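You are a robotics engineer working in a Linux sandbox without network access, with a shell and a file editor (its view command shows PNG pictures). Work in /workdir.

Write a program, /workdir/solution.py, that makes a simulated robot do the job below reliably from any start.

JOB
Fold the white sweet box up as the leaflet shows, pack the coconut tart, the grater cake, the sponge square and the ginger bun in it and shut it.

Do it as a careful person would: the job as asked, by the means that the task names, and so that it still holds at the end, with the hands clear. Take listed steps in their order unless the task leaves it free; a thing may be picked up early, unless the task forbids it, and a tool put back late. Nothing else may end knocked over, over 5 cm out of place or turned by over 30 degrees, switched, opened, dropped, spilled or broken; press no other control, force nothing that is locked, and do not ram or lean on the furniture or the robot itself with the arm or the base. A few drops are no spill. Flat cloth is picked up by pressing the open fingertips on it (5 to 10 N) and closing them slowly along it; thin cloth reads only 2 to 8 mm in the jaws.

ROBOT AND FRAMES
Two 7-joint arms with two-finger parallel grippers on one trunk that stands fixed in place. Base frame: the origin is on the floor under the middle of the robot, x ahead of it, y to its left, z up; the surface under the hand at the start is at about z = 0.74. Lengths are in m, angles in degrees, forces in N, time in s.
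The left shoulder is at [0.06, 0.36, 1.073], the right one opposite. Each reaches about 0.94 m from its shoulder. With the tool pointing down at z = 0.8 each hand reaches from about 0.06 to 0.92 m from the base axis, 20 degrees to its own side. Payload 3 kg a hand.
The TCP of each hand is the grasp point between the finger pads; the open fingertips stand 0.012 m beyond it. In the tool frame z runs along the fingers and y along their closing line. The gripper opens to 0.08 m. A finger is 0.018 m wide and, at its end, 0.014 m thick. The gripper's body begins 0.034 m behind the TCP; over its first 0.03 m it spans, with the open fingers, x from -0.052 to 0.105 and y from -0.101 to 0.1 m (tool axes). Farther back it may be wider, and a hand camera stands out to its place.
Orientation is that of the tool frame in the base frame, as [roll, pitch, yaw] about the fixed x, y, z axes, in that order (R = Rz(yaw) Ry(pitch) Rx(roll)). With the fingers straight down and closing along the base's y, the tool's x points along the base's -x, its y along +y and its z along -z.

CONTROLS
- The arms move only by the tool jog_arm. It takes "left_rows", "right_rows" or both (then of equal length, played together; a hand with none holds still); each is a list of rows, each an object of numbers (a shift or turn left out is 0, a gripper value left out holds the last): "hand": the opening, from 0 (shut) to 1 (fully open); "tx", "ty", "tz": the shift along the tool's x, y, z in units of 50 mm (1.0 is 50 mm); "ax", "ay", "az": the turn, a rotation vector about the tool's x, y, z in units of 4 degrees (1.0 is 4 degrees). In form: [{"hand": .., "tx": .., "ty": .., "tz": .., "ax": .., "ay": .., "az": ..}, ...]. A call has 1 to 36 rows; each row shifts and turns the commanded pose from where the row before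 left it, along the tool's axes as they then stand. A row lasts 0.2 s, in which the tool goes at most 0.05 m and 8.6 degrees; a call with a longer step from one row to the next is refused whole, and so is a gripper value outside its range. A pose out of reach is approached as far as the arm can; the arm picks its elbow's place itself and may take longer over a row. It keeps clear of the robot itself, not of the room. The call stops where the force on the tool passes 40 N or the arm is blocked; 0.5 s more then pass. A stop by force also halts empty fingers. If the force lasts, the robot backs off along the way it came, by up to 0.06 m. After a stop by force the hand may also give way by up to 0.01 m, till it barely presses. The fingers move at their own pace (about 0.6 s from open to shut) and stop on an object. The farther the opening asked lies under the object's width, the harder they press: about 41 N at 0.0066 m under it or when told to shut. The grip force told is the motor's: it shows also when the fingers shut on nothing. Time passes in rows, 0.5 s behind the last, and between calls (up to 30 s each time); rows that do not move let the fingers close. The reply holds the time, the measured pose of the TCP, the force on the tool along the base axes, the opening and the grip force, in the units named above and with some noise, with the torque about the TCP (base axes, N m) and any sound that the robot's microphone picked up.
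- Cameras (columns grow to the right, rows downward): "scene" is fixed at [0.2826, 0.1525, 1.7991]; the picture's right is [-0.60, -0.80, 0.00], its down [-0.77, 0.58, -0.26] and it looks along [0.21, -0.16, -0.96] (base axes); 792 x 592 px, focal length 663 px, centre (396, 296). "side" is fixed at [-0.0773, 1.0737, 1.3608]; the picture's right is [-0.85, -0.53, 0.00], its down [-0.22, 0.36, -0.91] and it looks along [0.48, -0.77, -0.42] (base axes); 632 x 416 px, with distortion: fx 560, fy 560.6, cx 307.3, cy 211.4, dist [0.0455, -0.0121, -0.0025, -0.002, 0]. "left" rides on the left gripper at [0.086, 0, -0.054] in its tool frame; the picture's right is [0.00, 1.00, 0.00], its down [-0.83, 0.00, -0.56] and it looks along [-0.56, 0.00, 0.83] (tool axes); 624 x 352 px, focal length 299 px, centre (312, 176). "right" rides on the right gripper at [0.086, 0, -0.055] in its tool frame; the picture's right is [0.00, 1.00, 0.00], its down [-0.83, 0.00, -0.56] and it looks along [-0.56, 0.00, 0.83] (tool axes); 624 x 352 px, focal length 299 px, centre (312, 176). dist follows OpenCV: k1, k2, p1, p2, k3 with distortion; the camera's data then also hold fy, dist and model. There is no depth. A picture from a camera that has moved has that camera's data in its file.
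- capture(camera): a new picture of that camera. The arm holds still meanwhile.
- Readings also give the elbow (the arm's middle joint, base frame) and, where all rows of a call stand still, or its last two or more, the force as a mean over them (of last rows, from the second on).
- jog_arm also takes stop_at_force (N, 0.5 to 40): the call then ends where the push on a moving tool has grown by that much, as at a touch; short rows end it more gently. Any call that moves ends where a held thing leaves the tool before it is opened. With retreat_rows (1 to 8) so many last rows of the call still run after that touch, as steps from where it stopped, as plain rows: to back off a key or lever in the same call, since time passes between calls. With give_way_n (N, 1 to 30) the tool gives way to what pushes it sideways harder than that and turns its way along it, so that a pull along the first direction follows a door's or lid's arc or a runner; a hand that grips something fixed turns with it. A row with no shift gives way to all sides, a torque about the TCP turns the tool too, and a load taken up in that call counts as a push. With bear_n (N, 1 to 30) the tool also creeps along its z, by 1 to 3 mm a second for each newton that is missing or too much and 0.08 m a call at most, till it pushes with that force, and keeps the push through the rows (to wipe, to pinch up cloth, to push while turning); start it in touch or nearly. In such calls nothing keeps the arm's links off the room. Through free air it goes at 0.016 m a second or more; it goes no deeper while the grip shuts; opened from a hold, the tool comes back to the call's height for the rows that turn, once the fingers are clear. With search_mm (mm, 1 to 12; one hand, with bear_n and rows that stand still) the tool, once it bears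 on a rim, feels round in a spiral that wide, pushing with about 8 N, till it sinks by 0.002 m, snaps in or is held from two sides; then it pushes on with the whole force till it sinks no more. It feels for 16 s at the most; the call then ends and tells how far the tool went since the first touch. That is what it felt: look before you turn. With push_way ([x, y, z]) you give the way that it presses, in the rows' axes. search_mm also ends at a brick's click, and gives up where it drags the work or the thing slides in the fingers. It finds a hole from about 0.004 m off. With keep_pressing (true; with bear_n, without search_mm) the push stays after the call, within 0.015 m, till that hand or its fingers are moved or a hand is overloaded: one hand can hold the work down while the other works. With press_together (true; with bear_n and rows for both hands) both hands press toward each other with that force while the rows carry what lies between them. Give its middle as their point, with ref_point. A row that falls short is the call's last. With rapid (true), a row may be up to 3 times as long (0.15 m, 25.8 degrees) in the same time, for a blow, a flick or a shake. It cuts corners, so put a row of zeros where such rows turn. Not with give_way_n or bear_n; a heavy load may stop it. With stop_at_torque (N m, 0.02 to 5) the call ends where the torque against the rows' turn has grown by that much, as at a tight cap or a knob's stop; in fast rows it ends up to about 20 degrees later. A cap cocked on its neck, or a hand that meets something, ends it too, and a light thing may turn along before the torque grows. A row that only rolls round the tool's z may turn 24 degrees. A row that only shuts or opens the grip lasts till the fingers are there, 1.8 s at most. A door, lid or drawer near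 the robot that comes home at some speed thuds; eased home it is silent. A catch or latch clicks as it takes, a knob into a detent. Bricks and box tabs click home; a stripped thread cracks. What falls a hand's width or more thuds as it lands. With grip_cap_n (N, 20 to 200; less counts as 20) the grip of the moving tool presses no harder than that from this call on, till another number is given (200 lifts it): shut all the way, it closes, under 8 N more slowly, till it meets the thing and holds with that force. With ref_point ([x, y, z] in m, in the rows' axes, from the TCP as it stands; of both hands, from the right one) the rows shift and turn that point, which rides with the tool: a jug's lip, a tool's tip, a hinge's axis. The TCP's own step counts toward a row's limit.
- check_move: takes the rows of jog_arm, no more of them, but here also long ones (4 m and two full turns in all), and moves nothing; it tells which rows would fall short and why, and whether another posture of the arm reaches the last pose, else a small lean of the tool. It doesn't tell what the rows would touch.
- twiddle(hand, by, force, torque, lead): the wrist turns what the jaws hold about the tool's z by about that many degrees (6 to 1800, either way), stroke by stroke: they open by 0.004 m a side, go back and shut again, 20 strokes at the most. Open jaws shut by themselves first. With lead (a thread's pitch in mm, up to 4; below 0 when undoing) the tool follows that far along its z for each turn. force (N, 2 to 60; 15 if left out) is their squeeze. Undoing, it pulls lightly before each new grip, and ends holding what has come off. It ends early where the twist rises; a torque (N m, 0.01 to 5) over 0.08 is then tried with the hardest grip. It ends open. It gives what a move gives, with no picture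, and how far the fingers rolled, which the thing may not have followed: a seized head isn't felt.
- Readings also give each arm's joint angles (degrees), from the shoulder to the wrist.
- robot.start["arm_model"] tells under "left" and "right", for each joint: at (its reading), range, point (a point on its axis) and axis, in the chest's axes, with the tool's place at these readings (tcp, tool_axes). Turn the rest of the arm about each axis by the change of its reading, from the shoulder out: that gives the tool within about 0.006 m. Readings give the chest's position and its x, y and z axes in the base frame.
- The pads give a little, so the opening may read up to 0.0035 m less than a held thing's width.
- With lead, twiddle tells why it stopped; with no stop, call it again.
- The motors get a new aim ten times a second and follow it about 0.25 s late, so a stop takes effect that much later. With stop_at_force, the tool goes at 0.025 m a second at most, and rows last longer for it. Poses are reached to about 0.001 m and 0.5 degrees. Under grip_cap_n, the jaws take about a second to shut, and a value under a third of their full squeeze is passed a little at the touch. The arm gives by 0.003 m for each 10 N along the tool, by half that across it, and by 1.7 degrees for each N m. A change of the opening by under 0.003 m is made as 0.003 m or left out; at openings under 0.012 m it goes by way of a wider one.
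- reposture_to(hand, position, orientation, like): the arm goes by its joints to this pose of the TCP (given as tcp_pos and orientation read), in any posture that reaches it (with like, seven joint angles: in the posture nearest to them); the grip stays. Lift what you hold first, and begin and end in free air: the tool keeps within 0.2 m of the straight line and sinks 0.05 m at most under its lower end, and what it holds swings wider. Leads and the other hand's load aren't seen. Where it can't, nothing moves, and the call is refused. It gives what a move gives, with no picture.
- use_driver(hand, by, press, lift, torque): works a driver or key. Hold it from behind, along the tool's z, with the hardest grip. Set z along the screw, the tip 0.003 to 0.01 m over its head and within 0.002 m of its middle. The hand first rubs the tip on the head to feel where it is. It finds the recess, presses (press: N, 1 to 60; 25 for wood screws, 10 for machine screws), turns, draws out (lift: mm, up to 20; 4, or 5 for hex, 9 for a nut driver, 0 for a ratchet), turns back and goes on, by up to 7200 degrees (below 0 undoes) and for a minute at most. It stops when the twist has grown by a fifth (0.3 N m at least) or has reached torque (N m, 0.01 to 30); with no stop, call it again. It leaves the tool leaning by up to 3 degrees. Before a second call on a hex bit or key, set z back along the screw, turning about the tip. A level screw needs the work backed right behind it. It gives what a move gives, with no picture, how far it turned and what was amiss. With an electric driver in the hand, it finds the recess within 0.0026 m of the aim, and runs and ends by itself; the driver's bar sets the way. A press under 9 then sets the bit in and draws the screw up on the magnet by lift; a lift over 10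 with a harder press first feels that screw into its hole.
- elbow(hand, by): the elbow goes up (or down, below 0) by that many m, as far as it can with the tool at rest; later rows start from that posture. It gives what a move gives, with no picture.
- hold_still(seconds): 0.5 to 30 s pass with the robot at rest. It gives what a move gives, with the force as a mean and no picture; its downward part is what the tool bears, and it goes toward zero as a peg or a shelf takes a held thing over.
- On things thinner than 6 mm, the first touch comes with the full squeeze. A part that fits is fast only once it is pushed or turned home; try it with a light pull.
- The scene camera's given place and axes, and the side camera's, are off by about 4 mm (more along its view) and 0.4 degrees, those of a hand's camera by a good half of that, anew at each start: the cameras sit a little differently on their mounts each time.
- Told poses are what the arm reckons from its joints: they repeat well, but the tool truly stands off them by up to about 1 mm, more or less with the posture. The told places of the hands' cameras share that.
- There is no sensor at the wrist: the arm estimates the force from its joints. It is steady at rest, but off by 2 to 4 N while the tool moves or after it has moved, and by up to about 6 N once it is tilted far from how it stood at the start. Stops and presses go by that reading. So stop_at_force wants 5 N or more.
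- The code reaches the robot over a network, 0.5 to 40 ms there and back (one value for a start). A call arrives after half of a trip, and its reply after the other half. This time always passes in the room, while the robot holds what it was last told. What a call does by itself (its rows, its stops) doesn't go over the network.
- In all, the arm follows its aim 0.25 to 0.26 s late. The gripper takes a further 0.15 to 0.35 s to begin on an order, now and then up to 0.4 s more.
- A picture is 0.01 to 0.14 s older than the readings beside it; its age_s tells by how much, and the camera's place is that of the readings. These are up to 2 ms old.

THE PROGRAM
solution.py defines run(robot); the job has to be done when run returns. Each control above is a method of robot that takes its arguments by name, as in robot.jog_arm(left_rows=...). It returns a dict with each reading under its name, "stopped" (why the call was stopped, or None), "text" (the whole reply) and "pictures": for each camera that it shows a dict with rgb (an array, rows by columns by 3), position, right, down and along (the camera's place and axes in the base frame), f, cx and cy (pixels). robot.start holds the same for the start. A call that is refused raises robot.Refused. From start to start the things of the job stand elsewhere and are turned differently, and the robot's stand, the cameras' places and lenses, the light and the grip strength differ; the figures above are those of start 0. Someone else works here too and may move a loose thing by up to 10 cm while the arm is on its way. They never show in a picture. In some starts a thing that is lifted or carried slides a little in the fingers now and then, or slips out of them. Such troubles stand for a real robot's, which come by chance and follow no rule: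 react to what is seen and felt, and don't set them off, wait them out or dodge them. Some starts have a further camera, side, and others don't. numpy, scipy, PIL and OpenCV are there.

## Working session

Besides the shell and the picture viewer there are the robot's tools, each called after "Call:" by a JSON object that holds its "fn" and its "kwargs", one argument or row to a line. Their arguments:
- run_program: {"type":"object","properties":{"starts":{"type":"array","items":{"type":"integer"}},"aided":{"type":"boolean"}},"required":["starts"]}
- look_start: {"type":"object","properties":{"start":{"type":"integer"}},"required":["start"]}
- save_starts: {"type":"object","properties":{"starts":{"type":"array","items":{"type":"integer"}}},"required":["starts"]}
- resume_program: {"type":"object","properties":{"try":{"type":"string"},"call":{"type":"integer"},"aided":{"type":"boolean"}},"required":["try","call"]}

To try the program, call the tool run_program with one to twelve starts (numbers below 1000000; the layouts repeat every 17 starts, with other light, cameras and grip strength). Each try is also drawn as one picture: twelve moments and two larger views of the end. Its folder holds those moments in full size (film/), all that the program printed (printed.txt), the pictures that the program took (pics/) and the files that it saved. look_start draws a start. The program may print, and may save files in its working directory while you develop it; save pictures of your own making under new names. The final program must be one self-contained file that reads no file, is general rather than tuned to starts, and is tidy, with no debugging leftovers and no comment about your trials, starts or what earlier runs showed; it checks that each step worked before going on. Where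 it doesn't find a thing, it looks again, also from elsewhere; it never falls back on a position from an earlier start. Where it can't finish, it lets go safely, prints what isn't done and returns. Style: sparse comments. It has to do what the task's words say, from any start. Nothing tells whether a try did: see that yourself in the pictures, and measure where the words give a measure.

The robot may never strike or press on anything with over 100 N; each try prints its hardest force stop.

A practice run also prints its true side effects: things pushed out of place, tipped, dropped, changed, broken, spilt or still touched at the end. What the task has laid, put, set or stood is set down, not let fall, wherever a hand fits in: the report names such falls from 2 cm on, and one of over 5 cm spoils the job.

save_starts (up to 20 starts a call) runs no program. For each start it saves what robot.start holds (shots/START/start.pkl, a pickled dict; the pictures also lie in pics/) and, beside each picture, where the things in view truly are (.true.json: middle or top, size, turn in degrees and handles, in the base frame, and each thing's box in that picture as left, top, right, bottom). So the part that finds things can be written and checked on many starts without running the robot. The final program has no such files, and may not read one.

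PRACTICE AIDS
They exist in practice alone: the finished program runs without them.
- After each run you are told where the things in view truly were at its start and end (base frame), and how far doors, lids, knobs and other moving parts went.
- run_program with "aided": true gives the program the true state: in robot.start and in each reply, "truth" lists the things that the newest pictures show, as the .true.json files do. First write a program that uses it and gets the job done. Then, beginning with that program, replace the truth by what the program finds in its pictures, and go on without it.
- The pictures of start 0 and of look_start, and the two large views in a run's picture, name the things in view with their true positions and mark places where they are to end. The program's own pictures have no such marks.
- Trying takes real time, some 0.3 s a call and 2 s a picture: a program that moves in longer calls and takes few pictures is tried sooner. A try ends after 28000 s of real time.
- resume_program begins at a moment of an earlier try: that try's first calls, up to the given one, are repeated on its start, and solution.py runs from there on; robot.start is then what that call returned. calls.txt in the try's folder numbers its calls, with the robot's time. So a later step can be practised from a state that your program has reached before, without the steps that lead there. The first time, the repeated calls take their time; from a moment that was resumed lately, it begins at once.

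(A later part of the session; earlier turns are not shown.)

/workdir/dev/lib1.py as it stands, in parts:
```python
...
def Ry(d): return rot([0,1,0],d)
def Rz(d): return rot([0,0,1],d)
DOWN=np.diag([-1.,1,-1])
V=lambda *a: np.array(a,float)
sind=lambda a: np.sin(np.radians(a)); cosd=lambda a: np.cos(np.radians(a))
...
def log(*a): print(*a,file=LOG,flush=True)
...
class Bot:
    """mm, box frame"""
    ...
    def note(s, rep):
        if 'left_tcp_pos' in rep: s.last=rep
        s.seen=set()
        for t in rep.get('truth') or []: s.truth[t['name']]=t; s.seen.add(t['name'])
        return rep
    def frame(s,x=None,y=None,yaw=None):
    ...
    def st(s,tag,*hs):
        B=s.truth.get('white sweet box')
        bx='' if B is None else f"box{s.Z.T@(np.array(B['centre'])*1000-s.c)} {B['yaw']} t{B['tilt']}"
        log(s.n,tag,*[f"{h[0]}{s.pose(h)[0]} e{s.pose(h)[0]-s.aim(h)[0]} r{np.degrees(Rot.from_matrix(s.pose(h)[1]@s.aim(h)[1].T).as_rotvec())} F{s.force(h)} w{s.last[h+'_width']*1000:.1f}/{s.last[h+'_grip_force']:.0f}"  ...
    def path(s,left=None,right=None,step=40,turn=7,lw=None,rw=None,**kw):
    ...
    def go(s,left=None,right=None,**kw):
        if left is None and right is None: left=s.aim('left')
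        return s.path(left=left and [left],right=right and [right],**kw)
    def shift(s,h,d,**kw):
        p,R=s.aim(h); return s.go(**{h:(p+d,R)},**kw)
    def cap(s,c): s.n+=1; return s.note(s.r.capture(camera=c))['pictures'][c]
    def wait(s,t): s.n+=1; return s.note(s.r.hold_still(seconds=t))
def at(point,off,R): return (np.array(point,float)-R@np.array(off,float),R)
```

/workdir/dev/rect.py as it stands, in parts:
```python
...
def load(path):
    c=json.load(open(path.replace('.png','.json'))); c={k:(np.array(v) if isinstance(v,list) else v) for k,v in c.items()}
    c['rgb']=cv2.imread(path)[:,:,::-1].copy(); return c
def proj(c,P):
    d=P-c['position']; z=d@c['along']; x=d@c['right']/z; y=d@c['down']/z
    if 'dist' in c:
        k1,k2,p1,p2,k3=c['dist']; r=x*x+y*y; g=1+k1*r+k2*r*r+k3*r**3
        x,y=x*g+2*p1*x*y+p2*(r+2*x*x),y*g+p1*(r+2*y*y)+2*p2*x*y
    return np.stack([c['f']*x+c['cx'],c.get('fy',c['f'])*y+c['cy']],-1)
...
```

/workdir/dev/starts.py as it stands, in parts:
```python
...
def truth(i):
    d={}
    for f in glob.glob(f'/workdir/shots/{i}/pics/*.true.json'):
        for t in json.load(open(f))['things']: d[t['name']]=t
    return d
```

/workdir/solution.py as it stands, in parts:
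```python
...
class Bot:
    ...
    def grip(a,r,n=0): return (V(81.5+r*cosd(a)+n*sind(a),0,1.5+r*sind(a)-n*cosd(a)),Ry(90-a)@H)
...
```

View /workdir/start0/pics/000_scene.png

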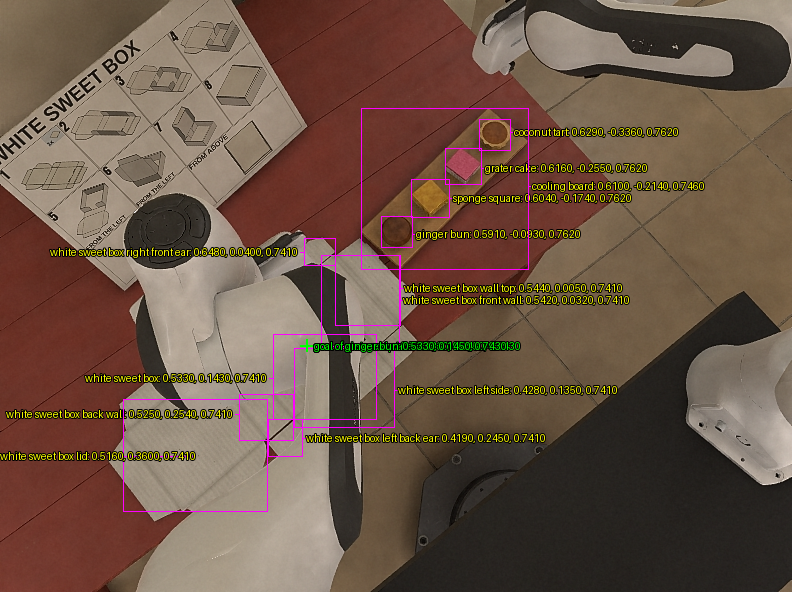

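```bash
cd /workdir; ls pics runs; cat dev/t5.py; echo ------; cat dev/t6.py; echo -----; cat dev/t7.py; echo ----; cat runs/008*/log.txt; cat dev/kin.py
```

```text
pics:

runs:
002_start3
003_start3
004_start3
005_start3
006_start3
007_start3
008_start3
009_start3
010_start3
011_start3
def main(b):
    b.frame(500.2,208,-7.3)
    RL=Rz(0)@DOWN
    b.go(left=(V(145,100,200),RL),lw=0)
    RR=Rz(45)@Ry(-25)@DOWN
    b.go(right=at((-50,-35,100),(8,0,12),RR),rw=70)
    b.go(right=at((-50,-35,8),(8,0,12),RR))
    b.go(right=at((-50,-35,-7),(8,0,12),RR),step=3); b.st('a','right')
    b.cap('side')
    def trial(name,R,off,w,sq,step,z0):
        b.go(left=at((140,10,40),off,R),lw=w)
        b.go(left=at((134,10,z0+5),off,R),step=15); b.go(left=at((134,10,z0),off,R),step=2); b.st(name,'left')
        e=lambda a: at((81.5+(48.5-sq)*cosd(a),10,z0+(48.5-sq)*sind(a)),off,R)
        b.go(left=e(0),step=2); b.st('  in','left')
        b.path(left=[e(a) for a in (5,10,15,20,25)],step=step); b.st(f'  sq{sq} step{step}','left')
        b.shift('left',V(15,0,0)); b.st('  rel')
        if b.truth['white sweet box right side']['now']>2.5:
            b.wait(5); b.st('  rel'); b.cap('left'); b.cap('side')
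            b.shift('left',V(0,0,20))
            b.go(left=at((122,10,50),off,R)); b.go(left=at((122,10,3),off,R),step=4); b.go(left=at((125,10,50),off,R)); b.st('  flat')
    for sq,step in ((2,3),(4,3),(4,10),(7,6)):
        trial('pad',Ry(3)@Rz(-90)@DOWN,(0,40,12),80,sq,step,0.7)
    b.cap('left'); b.cap('side')
------
def main(b):
    b.frame(500.2,208,-7.3)
    RL=Rz(0)@DOWN
    b.go(left=(V(145,100,200),RL),lw=80)
    RR=Rz(90)@Ry(-40)@Rz(180)@DOWN
    b.go(right=at((-10,-65,150),(-8,0,12),Rz(-90)@DOWN),rw=70)
    RR=Rx(40)@Rz(-90)@DOWN
    b.go(right=at((-10,-45,100),(-8,0,12),RR),rw=70)
    b.go(right=at((-10,-45,8),(-8,0,12),RR))
    b.go(right=at((-10,-45,-7),(-8,0,12),RR),step=3); b.st('a','right'); log(b.last['right_joint angles'])
    b.cap('side')
    R=Ry(3)@Rz(-90)@DOWN; off=(0,40,12); v=30
    b.go(left=at((140,v,60),off,R))
    b.go(left=at((134,v,5),off,R),step=15); b.go(left=at((134,v,0.7),off,R),step=2); b.st('down','left')
    def e(a,sq): return at((81.5+48.5*cosd(a)+1.5*sind(a)-sq,v,0.7+48.5*sind(a)),off,R)
    b.go(left=e(0,7),step=3); b.st('  in','left')
    b.path(left=[e(a,s) for a,s in ((5,7),(10,7),(15,7),(20,7),(25,7),(30,6))],step=6); b.st('30','left')
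    b.path(left=[e(a,s) for a,s in ((35,5),(40,4),(45,3))],step=6); b.st('45','left')
    def back():
        p,_=b.aim('left'); b.go(left=at((140,v,min(25,p[2]-14)),off,R),step=12); b.st('  rel','left'); b.wait(3); b.st('  rel')
    back()
    for a in (60,75,90,105,120,135):
        if a<90: tg=(81.5+48.5*cosd(a)+1.5-2,v,28)
        else: tg=(81.5+26.5/np.tan(np.radians(a))+1.5/sind(a)-2,v,28)
        now=b.truth['white sweet box right side']['now']
        b.go(left=at((81.5+48.5*cosd(now)+3,v,min(28,48.5*sind(now)-8)),off,R))
        b.go(left=at(tg,off,R),step=5); b.st(str(a),'left'); 
        b.go(left=at((135,v,28),off,R),step=12); b.st('  rel','left'); b.wait(3); b.st('  rel')
    b.wait(25); b.st('  rel25')
    b.cap('left'); b.cap('side')
-----
def main(b):
    b.frame(550,180,10)
    b.go(left=(V(0,330,250),DOWN),right=(V(0,-250,250),DOWN))
    def q(tag,h): log(tag,h,b.last[h+'_joint angles'],b.pose(h)[0]-b.aim(h)[0])
    for R in (DOWN,Rz(-90)@DOWN,Rx(20)@Rz(-90)@DOWN,Rx(40)@Rz(-90)@DOWN,Ry(30)@Rx(40)@Rz(-90)@DOWN,Ry(30)@DOWN,Ry(-25)@DOWN,Rx(40)@DOWN,Rz(90)@DOWN,DOWN):
        b.go(right=(V(0,-40,100),R)); q('a','right')
        b.path(right=[b.aim('right')]*10); q('  still','right')
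    b.note(b.r.elbow(hand='right',by=-0.08)); q('elbow','right'); log(b.last['text'])
    b.path(right=[b.aim('right')]*10); q('  still','right')
    b.shift('right',V(0,-60,0)); q('  sh','right');b.shift('right',V(0,60,0)); q('  sh','right')
    b.go(right=(V(0,-350,250),DOWN))
    for R in (DOWN,Rz(-90)@DOWN,Rx(-20)@Rz(-90)@DOWN,Rx(-40)@Rz(-90)@DOWN,Ry(30)@Rx(-40)@Rz(-90)@DOWN,Ry(30)@DOWN,Ry(-25)@DOWN,Rx(-40)@DOWN,Rz(90)@DOWN,DOWN):
        b.go(left=(V(0,40,100),R)); q('a','left')
    log(b.r.check_move(left_rows=[dict(ty=-8)]))
----
frame 500.2 208 -7.3
4 a r[-47.7 -33.5  17.4] e[ 0.7 -0.1 10.1] F[ 2.1 -3.5 19.6]  box[0.8 0.1 1. ] -7.0 t0
8 pad l[94.3  9.2 14.6] e[-0.4 -0.8 -0.2] F[1.3 1.9 0.9]  box[0.8 0.1 1. ] -7.0 t0
9   in l[90.5 10.1 15.4] e[1.8 0.1 0.6] F[ 7.1  1.6 -0.3]  box[0.7 1.1 1. ] -7.0 t0
10   sq2 step3 l[84.4  9.8 33.8] e[ 0.1 -0.2 -0.6] F[ 0.9  1.4 -0.6]  box[-0.3  1.   1. ] -7.0 t0
11   rel  box[-0.3  1.   1. ] -7.0 t0
14 pad l[94.5  9.5 14.5] e[-0.2 -0.5 -0.3] F[ 1.3 -0.7  1.1]  box[-0.3  1.   1. ] -7.0 t0
15   in l[89.9  9.8 15.5] e[ 3.2 -0.2  0.7] F[ 9.3 -0.1 -0.7] RS=1.5 box[-0.5  2.   1. ] -7.0 t0
16   sq4 step3 l[82.1  9.3 33.2] e[-0.4 -0.7 -0.4] F[ 2.4 -0.2 -2.2]  box[-0.5  2.   1. ] -7.0 t0
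17   rel  box[-0.5  2.   1. ] -7.0 t0
20 pad l[94.3  9.5 14.5] e[-0.4 -0.5 -0.3] F[1.6 1.1 1.4]  box[-0.5  2.   1. ] -7.0 t0
21   in l[89.4  9.3 15.7] e[ 2.8 -0.7  0.9] F[ 9.7  1.6 -0.6] RS=2.4 box[-0.5  2.   1. ] -7.0 t0
22   sq4 step10 l[81.8  9.4 33. ] e[-0.7 -0.6 -0.6] F[ 2.3 -0.1  1.3] RS=3.3 box[-1.4  1.8  1. ] -7.0 t0
23   rel RS=3.3 box[-1.4  1.8  1. ] -7.0 t0
24   rel RS=3.3 box[-0.5  2.   1. ] -7.0 t0
30   flat RS=3.1 box[-0.5  2.   1. ] -7.0 t0
33 pad l[94.3  9.5 14.5] e[-0.4 -0.5 -0.3] F[ 2.1 -0.3  1.3] RS=3.1 box[-0.5  2.   1. ] -7.0 t0
34   in l[88.2 10.5 16.5] e[4.5 0.5 1.7] F[13.3  2.2 -1. ] RS=5.8 box[-1.6  2.8  1. ] -7.0 t0
35   sq7 step6 l[83.5 10.6 33.7] e[3.7 0.6 1.4] F[12.   3.1 -1.4] RS=26.5 box[-1.6  2.8  1. ] -7.0 t0
36   rel RS=7.4 box[-1.6  2.8  1. ] -7.0 t0
37   rel RS=7.4 box[-1.6  2.8  1. ] -7.0 t0
43   flat RS=5.9 box[-1.6  2.8  1. ] -7.0 t0
import numpy as np
from scipy.spatial.transform import Rotation as Rot
DH=[(0,0,0),(0,0,-90),(0,316,90),(82.5,0,90),(-82.5,384,-90),(0,0,90),(88,0,90)]
SH={'left':np.array([60,360,1073.]),'right':np.array([60,-360,1073.])}
SG={'left':np.array([-1,1,-1,-1,-1,-1,-1.]),'right':np.array([1,1,1,-1,1,-1,1.])}
MIR=np.array([1,-1,1.])
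Q0=np.array([0,0,0,0,0,180,45.])
LIM=np.array([[-164,164],[-99,99],[-164,164],[6,174],[-164,164],[-33,179],[-209,119.]])
def fk(h,q):
    qp=np.radians(SG[h]*q+Q0); T=np.eye(4); T[:3,3]=SH[h]; out=[]
    for (a,d,al),t in zip(DH,qp):
        ca,sa,ct,st=np.cos(np.radians(al)),np.sin(np.radians(al)),np.cos(t),np.sin(t)
        T=T@np.array([[ct,-st,0,a],[st*ca,ct*ca,-sa,-d*sa],[st*sa,ct*sa,ca,d*ca],[0,0,0,1]]); out.append(T)
    c=np.sqrt(.5)
    out.append(T@np.array([[-c,-c,0,0],[c,-c,0,0],[0,0,1,207],[0,0,0,1]]))
    return out

# link frame, from, to, radius
CAPS=[(1,(0,0,-70),(0,0,70),62),(1,(0,0,0),(0,-190,0),60),(2,(0,0,-120),(0,0,-70),58),(2,(0,0,-70),(82,55,0),56),
      (3,(0,0,-58),(0,0,58),56),(3,(0,0,55),(-82,75,0),56),(4,(0,0,-300),(0,0,-220),57),(4,(0,15,-215),(0,55,-150),50),
      (4,(0,70,-150),(0,90,-20),34),(4,(0,45,0),(0,82,0),50),(5,(0,0,-10),(0,0,15),50),(5,(20,0,10),(88,0,5),48),(5,(88,-25,0),(88,45,0),47),
      (6,(0,0,50),(0,0,75),46),(6,(30,30,82),(58,58,82),27),
      (7,(0,-75,-95),(0,75,-95),32),(7,(0,-78,-58),(0,78,-58),26),(7,(88,0,-55),(30,0,-88),20),(7,(-38,0,-58),(-38,0,-75),22)]
def spheres():
    out=[]
    for k,a,b,r in CAPS:
        a,b=np.array(a,float),np.array(b,float); n=int(np.ceil(np.linalg.norm(b-a)/(0.6*r)))+1
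        out+=[(k,*(a+(b-a)*t),r) for t in np.linspace(0,1,n)]
    return np.array(out)
SP=spheres(); SK=SP[:,0].astype(int); SR=SP[:,4]; SL=np.c_[SP[:,1:4],np.ones(len(SP))]
def body(h,q):
    F=np.array(fk('right',q)); return np.einsum('nij,nj->ni',F[SK],SL)[:,:3]*(MIR if h=='left' else 1)
def gap(ql,qr):
    A,B=body('left',ql),body('right',qr)
    D=np.linalg.norm(A[:,None]-B[None],axis=2)-SR[:,None]-SR[None]; i,j=np.unravel_index(D.argmin(),D.shape)
    return D[i,j],SK[i],SK[j]
def jac(h,F):
    z=np.array([f[:3,2] for f in F[:7]])*SG[h][:,None]; o=np.array([f[:3,3] for f in F[:7]])
    return np.vstack([np.cross(z,F[7][:3,3]-o).T/200,z.T])
def ik(h,q,p,R,n=30,ref=None,g=0.0):
    q=np.array(q,float)
    for i in range(n):
        F=fk(h,q); e=np.r_[(p-F[7][:3,3])/200,Rot.from_matrix(R@F[7][:3,:3].T).as_rotvec()]
        J=jac(h,F); Ji=J.T@np.linalg.inv(J@J.T+1e-4*np.eye(6)); d=Ji@e
        if ref is not None: d+=g*(np.eye(7)-Ji@J)@np.radians(ref-q)
        d*=min(1,0.3/max(np.abs(d).max(),1e-9)); q=np.clip(q+np.degrees(d),LIM[:,0],LIM[:,1])
        if np.abs(d).max()<1e-4: break
    return q,np.linalg.norm(e)*200

def _rz(t):
    c,s=np.cos(t),np.sin(t); o=np.zeros_like(t); return np.stack([c,-s,o,s,c,o,o,o,o+1],-1).reshape(*np.shape(t),3,3)
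_RX=np.array([[1,0,0],[0,0,-1],[0,1,0.]])
def postures(h,p,R,dq=5):
    """all postures for a pose, sampled over q7; returns q (n,7) and sphere centres (n,m,3)"""
    if h=='left': p=p*MIR; R=R*np.outer(MIR,MIR)
    q7=np.arange(-204,115,dq,dtype=float); c=np.sqrt(.5)
    R7=R@np.array([[-c,-c,0],[c,-c,0],[0,0,1]]).T; o7=p-207*R[:,2]
    R6=R7@_rz(-np.radians(q7+45))@_RX.T; Wc=o7-88*R6[:,:,0]; d=SH['right']-Wc
    L1,L2=np.hypot(82.5,316),np.hypot(82.5,384)
    ca=(L1**2+L2**2-(d*d).sum(1))/(2*L1*L2); ok=np.abs(ca)<1
    q4=np.arccos(np.clip(ca,-1,1))+np.arctan2(316,82.5)+np.arctan2(384,82.5)-2*np.pi
    sx=-82.5*np.cos(q4)-316*np.sin(q4)+82.5; sy=82.5*np.sin(q4)-316*np.cos(q4)-384
    s6=np.einsum('nji,nj->ni',R6,d); s5=s6[:,2]/sx; ok&=np.abs(s5)<1; out=[]
    for q5 in (np.arcsin(np.clip(s5,-1,1)),(2*np.pi-np.arcsin(np.clip(s5,-1,1)))%(2*np.pi)-np.pi):
        q6=(np.arctan2(sy,sx*np.cos(q5))-np.arctan2(s6[:,1],s6[:,0]))%(2*np.pi)
        R5=R6@_rz(-q6)@_RX.T; R4=R5@_rz(-q5)@_RX; R3=R4@_rz(-q4)@_RX.T
        q2=np.arccos(R3[:,2,2]); q1=np.arctan2(R3[:,1,2],R3[:,0,2]); q3=np.arctan2(R3[:,2,1],-R3[:,2,0])
        q=np.degrees(np.stack([q1,q2,q3,-q4,q5,np.pi-q6,np.radians(q7)],1))
        good=ok&((q>LIM[:,0]+5)&(q<LIM[:,1]-5)).all(1)
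        o3=SH['right']+316*R3[:,:,2]; o4=o3+82.5*R3[:,:,0]; R2=R3@_rz(-q3)@_RX.T; n=len(q)
        Rs=np.stack([R2,R2,R3,R4,R5,R6,np.broadcast_to(R7,R6.shape),np.broadcast_to(R,R6.shape)],1)
        Os=np.stack([o3*0+SH['right'],o3*0+SH['right'],o3,o4,Wc,Wc,o3*0+o7,o3*0+p],1)
        P=np.einsum('nmij,mj->nmi',Rs[good][:,SK],SL[:,:3])+Os[good][:,SK]
        out.append((q[good],P*(MIR if h=='left' else 1),o4[good]))
    return [np.concatenate(x) for x in zip(*out)]
def gaps(A,B):
    m=SK>=3; A=A[:,m]; B=B[:,m]; r=SR[m]
    a=A.reshape(-1,3); b=B.reshape(-1,3)
    D=np.sqrt(np.maximum((a*a).sum(1)[:,None]+(b*b).sum(1)[None]-2*a@b.T,0)).reshape(len(A),len(r),len(B),len(r))
    return (D-r[None,:,None,None]-r).min((1,3))
```

```bash
cd /workdir; ls /tmp/*.png 2>/dev/null | head -50; ls runs/008_start3 runs/008_start3/pics; cat runs/011_start3/log.txt; cat runs/009_start3/log.txt
```

```text
/tmp/a.png
/tmp/m0.png
/tmp/m1.png
/tmp/m2.png
runs/008_start3:
calls.txt
film
film.png
log.txt
pics
printed.txt
solution.py

runs/008_start3/pics:
000_left.json
000_left.png
000_right.json
000_right.png
000_scene.json
000_scene.png
000_side.json
000_side.png
006_side.json
006_side.png
031_left.json
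031_left.png
032_side.json
032_side.png
047_left.json
047_left.png
048_side.json
048_side.png
054_left.json
054_left.png
055_side.json
055_side.png
frame 500.2 208 -7.3
3 press l[92.9 -0.4 13.8] e[ 0.4 -0.4  5.8] r[-0.   1.1 -0. ] F[ 0.   2.8 18.3] w79.9/0  box[-0.2 -0.   1. ] -7.0 t0
[  30.4 1022.1   30. ]
4 pinch l[93.3 -0.6 14.7] e[ 0.8 -0.6  6.7] r[-0.1  0.  -0. ] F[-2.5  0.6 17.4] w0.0/34  box[-10.5   1.7   1. ] -8.0 t0
5 tilt10 l[89.  -0.6 16.8] e[-0.1 -0.6  0.1] r[-0.3  0.2  0.1] F[2.1 2.1 2.2] w0.0/34  box[-11.6   2.5   1. ] -8.0 t0
6 tilt22 l[81.8  0.8 24.4] e[ 0.   0.8 -1. ] r[-0.1  0.3  0.2] F[ 2.   0.8 -0.9] w0.0/34  box[-11.6   2.5   2. ] -8.0 t0
7 tilt34 l[71.8  0.1 31.3] e[-0.   0.1  0.1] r[ 0.  -0.1 -0. ] F[1.8 1.7 1.3] w0.0/34  box[-11.6   2.5   2. ] -8.0 t0
10 open l[76.4 -0.9 40.3] e[ 4.6 -0.9  9.1] r[-0.3 -0.3  0. ] F[ 9.6  2.5 20.3] w77.2/0  box[-22.7   2.1   1. ] -9.0 t0
11 rel  box[-25.8   2.7   1. ] -9.0 t0
12 rel  box[-25.8   2.7   1. ] -9.0 t0
frame 475.0 214.0 -9.27
frame 500.2 208 -7.3
5 a r[ -9.1 -46.3  17.4] e[ 0.9  0.3 10.1] F[-2.2 -2.8 24.3]  box[0.8 0.1 1. ] -7.0 t0
[85.5, 55.2, -39.1, 104.7, 115.9, 42.2, 63.2]
7 TEXT ['the left forearm leant on something, up to 7 N']
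7 STOP stopped in row 13 (right hand): the force on the tool passed its limit at 40 N (the readings are from after the stop); the commanded pose is now the measured one
7 halt l[100.6  30.   73.4] e[0. 0. 0.] F[1.6 1.4 0.3] r[ -9.  -46.5  17.8] e[ 1.   0.1 10.5] F[0.4 2.  2.3]  box[0.8 0.1 2. ] -7.0 t0
```

View /workdir/runs/008_start3/pics/048_side.png

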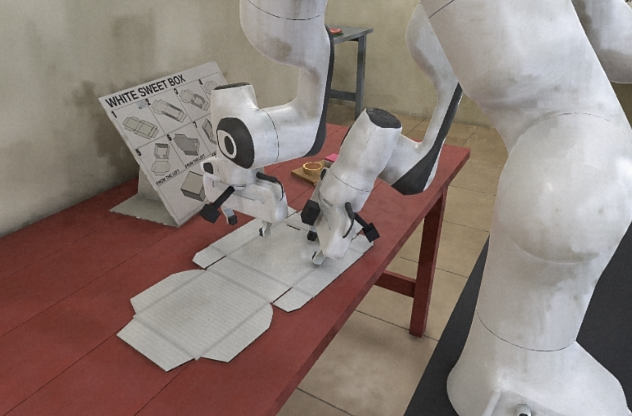

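View /workdir/runs/008_start3/pics/047_left.png

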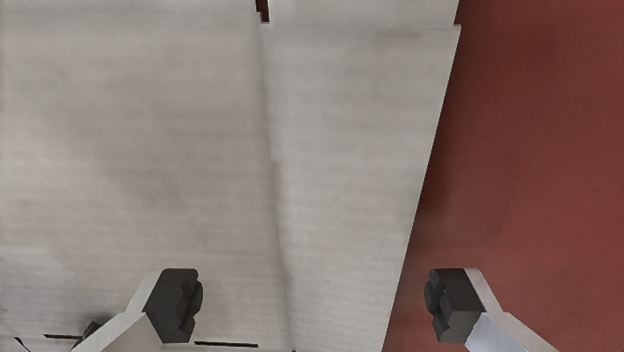

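View /workdir/runs/011_start3/film.png

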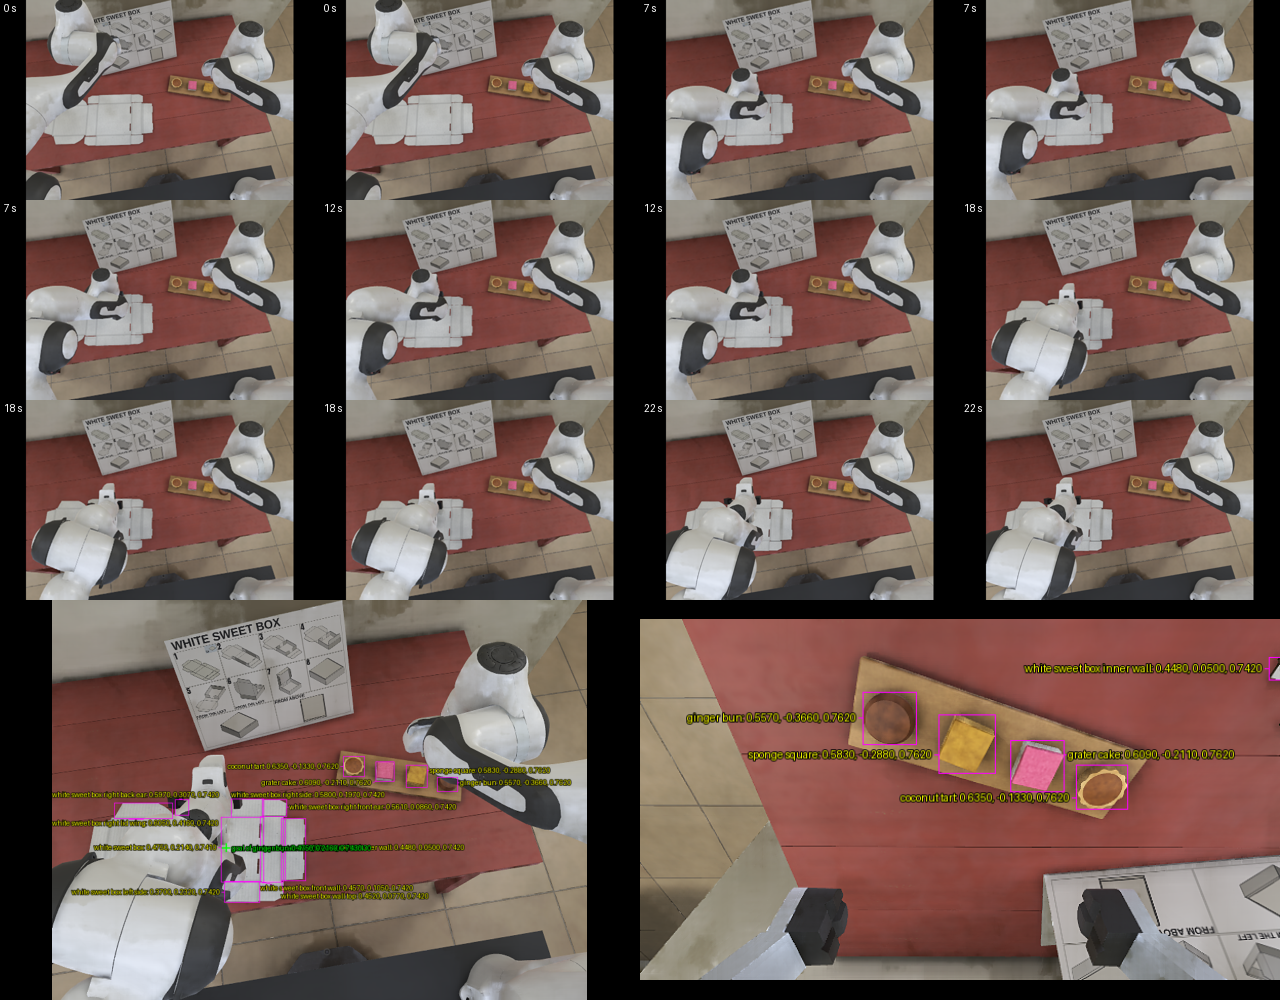

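```bash
cd /workdir; cat dev/starts.py dev/rect.py dev/geo.py; python3 - <<'E'
import sys; sys.path.insert(0,'dev')
from starts import *
T=truth(3)
for k,v in T.items():
    if k in('white sweet box','white sweet box lid','cooling board','coconut tart') or 'leaf' in k or 'table' in k: print(k,v)
print(list(T))
E
```

```text
import json,glob
def truth(i):
    d={}
    for f in glob.glob(f'/workdir/shots/{i}/pics/*.true.json'):
        for t in json.load(open(f))['things']: d[t['name']]=t
    return d
import numpy as np, cv2, json, sys
def load(path):
    c=json.load(open(path.replace('.png','.json'))); c={k:(np.array(v) if isinstance(v,list) else v) for k,v in c.items()}
    c['rgb']=cv2.imread(path)[:,:,::-1].copy(); return c
def proj(c,P):
    d=P-c['position']; z=d@c['along']; x=d@c['right']/z; y=d@c['down']/z
    if 'dist' in c:
        k1,k2,p1,p2,k3=c['dist']; r=x*x+y*y; g=1+k1*r+k2*r*r+k3*r**3
        x,y=x*g+2*p1*x*y+p2*(r+2*x*x),y*g+p1*(r+2*y*y)+2*p2*x*y
    return np.stack([c['f']*x+c['cx'],c.get('fy',c['f'])*y+c['cy']],-1)
def rect(c,o,yaw,ur,vr,res,z=0.743):
    u=np.arange(ur[0],ur[1],res); v=np.arange(vr[0],vr[1],res)
    V,U=np.meshgrid(v,u); a=np.radians(yaw)
    P=np.stack([o[0]+U*np.cos(a)-V*np.sin(a),o[1]+U*np.sin(a)+V*np.cos(a),U*0+z],-1)
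    m=(proj(c,P)-0.5).astype(np.float32)
    return cv2.remap(c['rgb'],m[...,0],m[...,1],cv2.INTER_CUBIC)
import numpy as np
from scipy.spatial.transform import Rotation as Rot
def rot(axis, deg):
    a=np.array(axis,float); return Rot.from_rotvec(a/np.linalg.norm(a)*np.radians(deg)).as_matrix()
def Rx(d): return rot([1,0,0],d)
def Ry(d): return rot([0,1,0],d)
def Rz(d): return rot([0,0,1],d)
DOWN=np.diag([-1.,1,-1])
V=lambda *a: np.array(a,float)
sind=lambda a: np.sin(np.radians(a)); cosd=lambda a: np.cos(np.radians(a))
def at(point,off,R): return (np.array(point,float)-R@np.array(off,float),R)
np.set_printoptions(suppress=True,precision=1,linewidth=160)
white sweet box {'name': 'white sweet box', 'centre': [0.5, 0.208, 0.741], 'size': [0.163, 0.173, 0.003], 'yaw': -7.0, 'tilt': 0, 'foot_top_z': [0.74, 0.743], 'box': [294, 0, 390, 15]}
coconut tart {'name': 'coconut tart', 'centre': [0.635, -0.133, 0.762], 'size': [0.052, 0.052, 0.02], 'yaw': 162.0, 'tilt': 0, 'foot_top_z': [0.752, 0.772], 'box': [0, 33, 59, 82]}
cooling board {'name': 'cooling board', 'centre': [0.596, -0.249, 0.746], 'size': [0.095, 0.325, 0.012], 'yaw': 162.0, 'tilt': 0, 'foot_top_z': [0.74, 0.752], 'box': [0, 1, 82, 100]}
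leaflet {'name': 'leaflet', 'centre': [0.872, 0.054, 0.873], 'size': [0.42, 0.193, 0.265], 'yaw': -83.0, 'tilt': 0, 'foot_top_z': [0.74, 1.005], 'box': [18, 138, 378, 352]}
['white sweet box', 'coconut tart', 'white sweet box inside', 'grater cake', 'sponge square', 'ginger bun', 'cooling board', 'white sweet box right side', 'white sweet box right back ear', 'white sweet box right front ear', 'leaflet', 'white sweet box back wall', 'white sweet box front wall', 'white sweet box wall top', 'white sweet box right lid wing', 'white sweet box inner wall']
```

```bash
cd /workdir; cat > dev/lay.py <<'E'
import sys; sys.path.insert(0,'/workdir/dev')
from starts import *; from rect import *; from geo import *
OUT=np.array([(78,-188),(82,-142),(108,-142),(128,-132),(130,-83),(130,84),(128,130),(108,140),(81,136),(118,188),(118,277),(77,298),(60,338)],float)
OUT=np.vstack([OUT,OUT[::-1]*[-1,1]])
ims=[]
for i in range(17):
    T=truth(i); c=load(f'/workdir/shots/{i}/pics/000_scene.png')
    xs=np.arange(1.1,0.1,-0.004); ys=np.arange(0.75,-0.55,-0.004); Y,X=np.meshgrid(ys,xs)
    m=(proj(c,np.stack([X,Y,X*0+0.74],-1))-0.5).astype(np.float32); im=cv2.remap(c['rgb'],m[...,0],m[...,1],cv2.INTER_LINEAR)
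    px=lambda P: np.stack([(750-P[:,1])/4,(1100-P[:,0])/4],1).astype(np.int32)
    def poly(t,P,col): cv2.polylines(im,[px(P@Rz(t['yaw'])[:2,:2].T+np.array(t['centre'][:2])*1000)],True,col,1)
    sq=lambda t: np.array([(1,1),(1,-1),(-1,-1),(-1,1)])*np.array(t['size'][:2])*500
    B=T.get('white sweet box')
    if B: poly(B,OUT,(0,255,0))
    for k in ('leaflet','cooling board'):
        if k in T: poly(T[k],sq(T[k]),(0,255,255))
    cv2.putText(im,f"{i} {B['centre'][0]*1000:.0f},{B['centre'][1]*1000:.0f},{B['yaw']:.0f}" if B else str(i),(2,243),0,0.5,(255,255,0),1)
    ims.append(im)
ims+=[ims[0]*0]*3
cv2.imwrite('/tmp/lay.png',np.vstack([np.hstack(ims[i:i+5]) for i in range(0,20,5)])[:,:,::-1])
E
python3 dev/lay.py
```

```text
(no output)
```

View /tmp/lay.png

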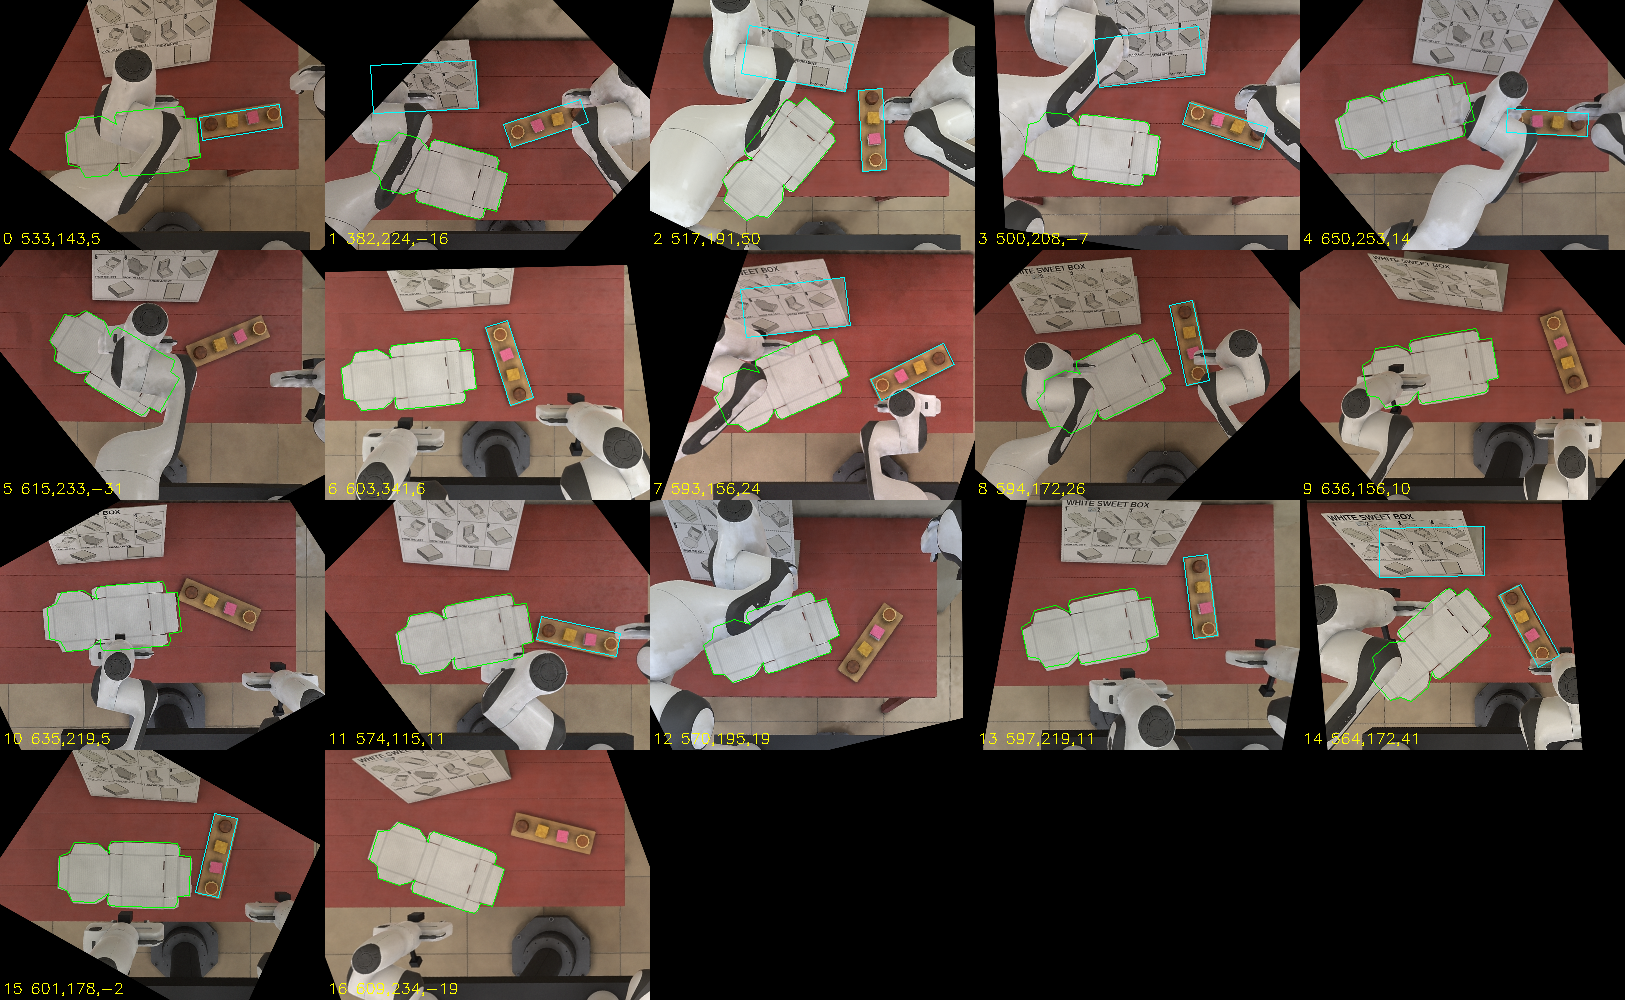

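```bash
cd /workdir; cat >> dev/lib1.py <<'E'
def _grip(s,h,w,**kw):
    rep=s.note(s.r.jog_arm(**{h+'_rows':[{'hand':w/80}]},**kw)); s.n+=1
    if rep['stopped']: log('GRIPSTOP',rep['stopped'])
    return rep
Bot.grip=_grip
E
cat > dev/t9.py <<'E'
def main(b):
    b.frame(500.2,208,-7.3)
    H=Rz(-90)@DOWN
    b.go(left=(V(95,0,120),H),lw=80)
    def pose(th,w,press,gap=0):
        z=max(0.4,3+(w+14)*sind(th)); a=np.degrees(np.arcsin(z/48.5))
        p,R=at((81.5+48.5*cosd(a)+1.5*sind(a)+gap,0,z),(0,w/2,12),Ry(-th)@H)
        return p-V(0,0,press),Ry(-th-(1.3 if th>0 else 0))@H
    b.go(left=pose(-1.9,80,-8,3)); b.go(left=pose(-1.9,80,6,3),step=2); b.st('press','left'); log(b.Z.T@b.last['left_ft_torque']*1000)
    for w,th in zip((74,71,68,65,62,59,56,53,50),(2,7,11.5,15.5,19.5,23,26,29,32)):
        b.grip('left',w); b.st(f'w{w}','left')
        b.go(left=pose(th,w,6),turn=3); b.st(f'  th{th}','left')
        if th>10 and b.truth['white sweet box right side']['now']<8: return
    b.cap('side'); b.cap('left')
    b.go(left=at((135,0,25),(0,25,12),Ry(-15)@H)); b.st('rel','left'); b.wait(3); b.st('rel')
E
cat dev/lib1.py dev/t9.py > solution.py
```

```text
(no output)
```

Call:
{"fn": "run_program", "kwargs": {
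  "starts": [3],
  "aided": true
}}

```text
start 3: the program ran to its end; ended at 13 s after 9 calls; force stops 0; side effects: sweet box is still touched; picture: runs/012_start3/film.png
truly, at the start (base frame, m): white sweet box middle [0.5, 0.208, 0.741], turned -7.0 degrees; coconut tart middle [0.635, -0.133, 0.762], turned 162.0 degrees; white sweet box inside top [0.501, 0.21, 0.743], turned -7.0 degrees; grater cake middle [0.609, -0.211, 0.762], turned 166.0 degrees; sponge square middle [0.583, -0.288, 0.762], turned 157.0 degrees; ginger bun middle [0.557, -0.366, 0.762], turned 162.0 degrees; cooling board middle [0.596, -0.249, 0.746], turned 162.0 degrees; white sweet box right side middle [0.606, 0.195, 0.741], turned to 0.0 degrees (shut 90.0, open 0.0); white sweet box right back ear middle [0.62, 0.304, 0.741], turned to 0.0 degrees (shut 90.0, open 0.0); white sweet box right front ear middle [0.592, 0.083, 0.741], turned to -0.0 degrees (shut 90.0, open 0.0); leaflet middle [0.872, 0.054, 0.873], turned -83.0 degrees; white sweet box back wall middle [0.514, 0.318, 0.741], turned to -0.0 degrees (shut 90.0, open 0.0); white sweet box front wall middle [0.486, 0.098, 0.741], turned to -0.0 degrees (shut 90.0, open 0.0); white sweet box wall top middle [0.483, 0.07, 0.741], turned to -0.0 degrees (shut 90.0, open 0.0); white sweet box right lid wing middle [0.623, 0.415, 0.741], turned to 0.0 degrees (shut 90.0, open 0.0); white sweet box inner wall middle [0.48, 0.043, 0.741], turned to 0.0 degrees (shut 90.0, open 0.0)
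truly, at the end (base frame, m): white sweet box middle [0.502, 0.207, 0.741], turned -7.0 degrees; coconut tart middle [0.635, -0.133, 0.762], turned 162.0 degrees; white sweet box inside top [0.502, 0.209, 0.743], turned -7.0 degrees; grater cake middle [0.609, -0.211, 0.762], turned 166.0 degrees; sponge square middle [0.583, -0.288, 0.762], turned 157.0 degrees; ginger bun middle [0.557, -0.366, 0.762], turned 162.0 degrees; white sweet box right side middle [0.607, 0.194, 0.742], turned to 0.2 degrees (shut 90.0, open 0.0); white sweet box right front ear middle [0.593, 0.083, 0.742], turned to 0.1 degrees (shut 90.0, open 0.0); white sweet box right back ear middle [0.621, 0.304, 0.742], turned to 0.1 degrees (shut 90.0, open 0.0); white sweet box front wall middle [0.488, 0.097, 0.742], turned to 0.0 degrees (shut 90.0, open 0.0); white sweet box back wall middle [0.516, 0.318, 0.741], turned to 0.1 degrees (shut 90.0, open 0.0); white sweet box wall top middle [0.485, 0.069, 0.742], turned to 0.0 degrees (shut 90.0, open 0.0); white sweet box inner wall middle [0.481, 0.042, 0.742], turned to -0.0 degrees (shut 90.0, open 0.0); white sweet box left side middle [0.397, 0.22, 0.742], turned to 0.1 degrees (shut 90.0, open 0.0); white sweet box right lid wing middle [0.624, 0.414, 0.742], turned to 0.0 degrees (shut 90.0, open 0.0); white sweet box left back ear middle [0.41, 0.33, 0.742], turned to 0.1 degrees (shut 90.0, open 0.0)
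truly, parts that move: white sweet box right side turns from 90 (shut) to 0 (open) degrees: 0 at the start, 0 to 0.2 on the way, 0.2 at the end; white sweet box right back ear turns from 90 (shut) to 0 (open) degrees: 0 at the start, 0 to 0.1 on the way, 0.1 at the end; white sweet box right front ear turns from 90 (shut) to 0 (open) degrees: -0 at the start, -0 to 0.1 on the way, 0.1 at the end; white sweet box back wall turns from 90 (shut) to 0 (open) degrees: -0 at the start, -0 to 0.1 on the way, 0.1 at the end; white sweet box front wall turns from 90 (shut) to 0 (open) degrees: -0 at the start, -0 to -0 on the way, 0 at the end; white sweet box wall top turns from 90 (shut) to 0 (open) degrees: -0 at the start, -0 to -0 on the way, 0 at the end; white sweet box right lid wing turns from 90 (shut) to 0 (open) degrees: 0 at the start, 0 to 0 on the way, 0 at the end; white sweet box inner wall turns from 90 (shut) to 0 (open) degrees: 0 at the start, 0 to 0 on the way, -0 at the end
```

```bash
cd /workdir; cat $(ls -d runs/* | tail -1)/log.txt
```

```text
frame 500.2 208 -7.3
3 press l[93.6 -0.2 13.4] e[ 0.2 -0.2  5.7] r[ 0.1 -0.2  0.1] F[-3.5  3.  17.1] w79.9/0  box[0.8 0.1 1. ] -7.0 t0
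[ 12.5 374.6  10. ]
4 w74 l[94.4 -0.6 13.4] e[ 1.  -0.6  5.7] r[ 0.1 -0.1  0.1] F[-0.5  2.6 15.6] w74.2/1  box[-1.2 -0.2  1. ] -7.0 t0
5   th2 l[93.4 -0.7 16.5] e[ 0.9 -0.7  5.7] r[-0.1  0.8  0.1] F[ 0.7  2.2 16.1] w74.2/1  box[-1.2 -0.2  1. ] -7.0 t0
6 w71 l[92.7 -0.7 16.3] e[ 0.3 -0.7  5.5] r[-0.1  0.7  0.1] F[ 0.1  1.8 15.5] w71.3/1  box[-0.2 -0.   1. ] -7.0 t0
7   th7 l[91.4 -0.7 19.7] e[-0.4 -0.7  4.8] r[-0.   0.8  0.1] F[-2.1  2.  14.2] w71.3/0  box[-0.2 -0.   1. ] -7.0 t0
8 w68 l[91.9 -0.9 19.6] e[ 0.  -0.9  4.7] r[-0.1  0.7 -0. ] F[-1.7 -0.2 14.6] w68.3/0  box[ 1.9 -0.8  1. ] -7.0 t0
9   th11.5 l[90.6 -0.8 23.2] e[-0.2 -0.8  4.9] r[0.1 0.8 0.1] F[-1.2  0.8 13.6] w68.3/0  box[ 1.9 -0.8  1. ] -7.0 t0
```

```bash
cd /workdir; cat > dev/t10.py <<'E'
def main(b):
    b.frame(500.2,208,-7.3)
    H=Rz(-90)@DOWN
    # tip on table
    b.go(left=(V(60,400,60),DOWN),lw=0); b.go(left=(V(60,400,18),DOWN)); b.st('free','left')
    b.go(left=(V(60,400,7),DOWN),step=2); b.st('table','left')
    for d in ((-20,0,0),(20,0,0)): b.shift('left',V(*d),step=4); b.st(' drag','left')
    b.go(left=(V(60,400,80),DOWN)); b.go(left=(V(0,0,80),H),lw=80); b.go(left=(V(0,0,20),H)); b.st('free','left')
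    b.go(left=(V(0,0,9),H),step=2); b.st('card','left')
    for d in ((-20,0,0),(20,0,0)): b.shift('left',V(*d),step=4); b.st(' drag','left')
    for a in (10,0): b.go(left=(V(0,0,9),Rz(a)@H),turn=2); b.st(' spin','left'); log(b.Z.T@b.last['left_ft_torque']*1000)
    b.go(left=(V(145,100,200),DOWN)); b.frame()
    RR=Rz(45)@Ry(-25)@DOWN
    b.go(right=at((-50,-35,100),(8,0,12),RR),rw=70)
    b.go(right=at((-50,-35,8),(8,0,12),RR))
    b.go(right=at((-50,-35,-7),(8,0,12),RR),step=3); b.st('a','right')
    R=Ry(3)@H; off=(0,40,12); v=10
    b.go(left=at((140,v,60),off,R))
    b.go(left=at((134,v,5),off,R),step=15); b.go(left=at((134,v,0.7),off,R),step=2)
    def e(a,sq): return at((81.5+48.5*cosd(a)+1.5*sind(a)-sq,v,0.7+48.5*sind(a)),off,R)
    b.go(left=e(0,7),step=3); b.st('  in','left')
    b.path(left=[e(a,s) for a,s in ((5,7),(10,7),(15,7),(20,7),(25,7),(30,6))],step=6); b.st('30','left')
    b.path(left=[e(a,s) for a,s in ((35,5),(40,4),(45,3))],step=6); b.st('45','left')
    b.go(left=at((140,v,20),off,R),step=12); b.st('  rel','left')
    b.shift('right',V(0,0,60)); b.go(right=(V(-50,-350,250),DOWN)); b.st('away')
    b.frame()
    if b.truth['white sweet box right side']['now']<15: return
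    R=Ry(25)@H
    b.go(left=at((140,0,10),off,R)); b.go(left=at((122,0,8),off,R),step=8); b.st('under','left')
    for w,z,u in ((60,10,120),(40,14,116),(20,18,110),(0,22,103)):
        b.go(left=at((u,0,z),(0,w/2,12),R),lw=w,step=4); b.grip('left',w); b.st(f'w{w}','left')
    b.cap('side'); b.cap('left'); b.frame()
    p,_=b.pose('left'); r=np.hypot(p[0]-81.5,p[2]-1.5); log('r',r)
    def grip(a): return (V(81.5+r*cosd(a),0,1.5+r*sind(a)),Ry(90-a)@H)
    a1=65
    for a in (80,95,105,115,125):
        b.path(left=[grip(x) for x in np.linspace(a1,a,5)[1:]]); b.st(f'twist{a}','left'); log(b.Z.T@b.last['left_ft_torque']*1000)
        if a==105: b.wait(10); b.st('held')
        b.path(left=[grip(x) for x in np.linspace(a,a-16,4)[1:]]); a1=a-16
        b.grip('left',40); b.st('  open')
        if a==105: b.wait(10); b.st('  open')
        if a<125: b.grip('left',0)
    b.shift('left',V(0,0,60)); b.st('end'); b.wait(25); b.st('end')
    b.cap('side')
E
cat dev/lib1.py dev/t10.py > solution.py
```

```text
(no output)
```

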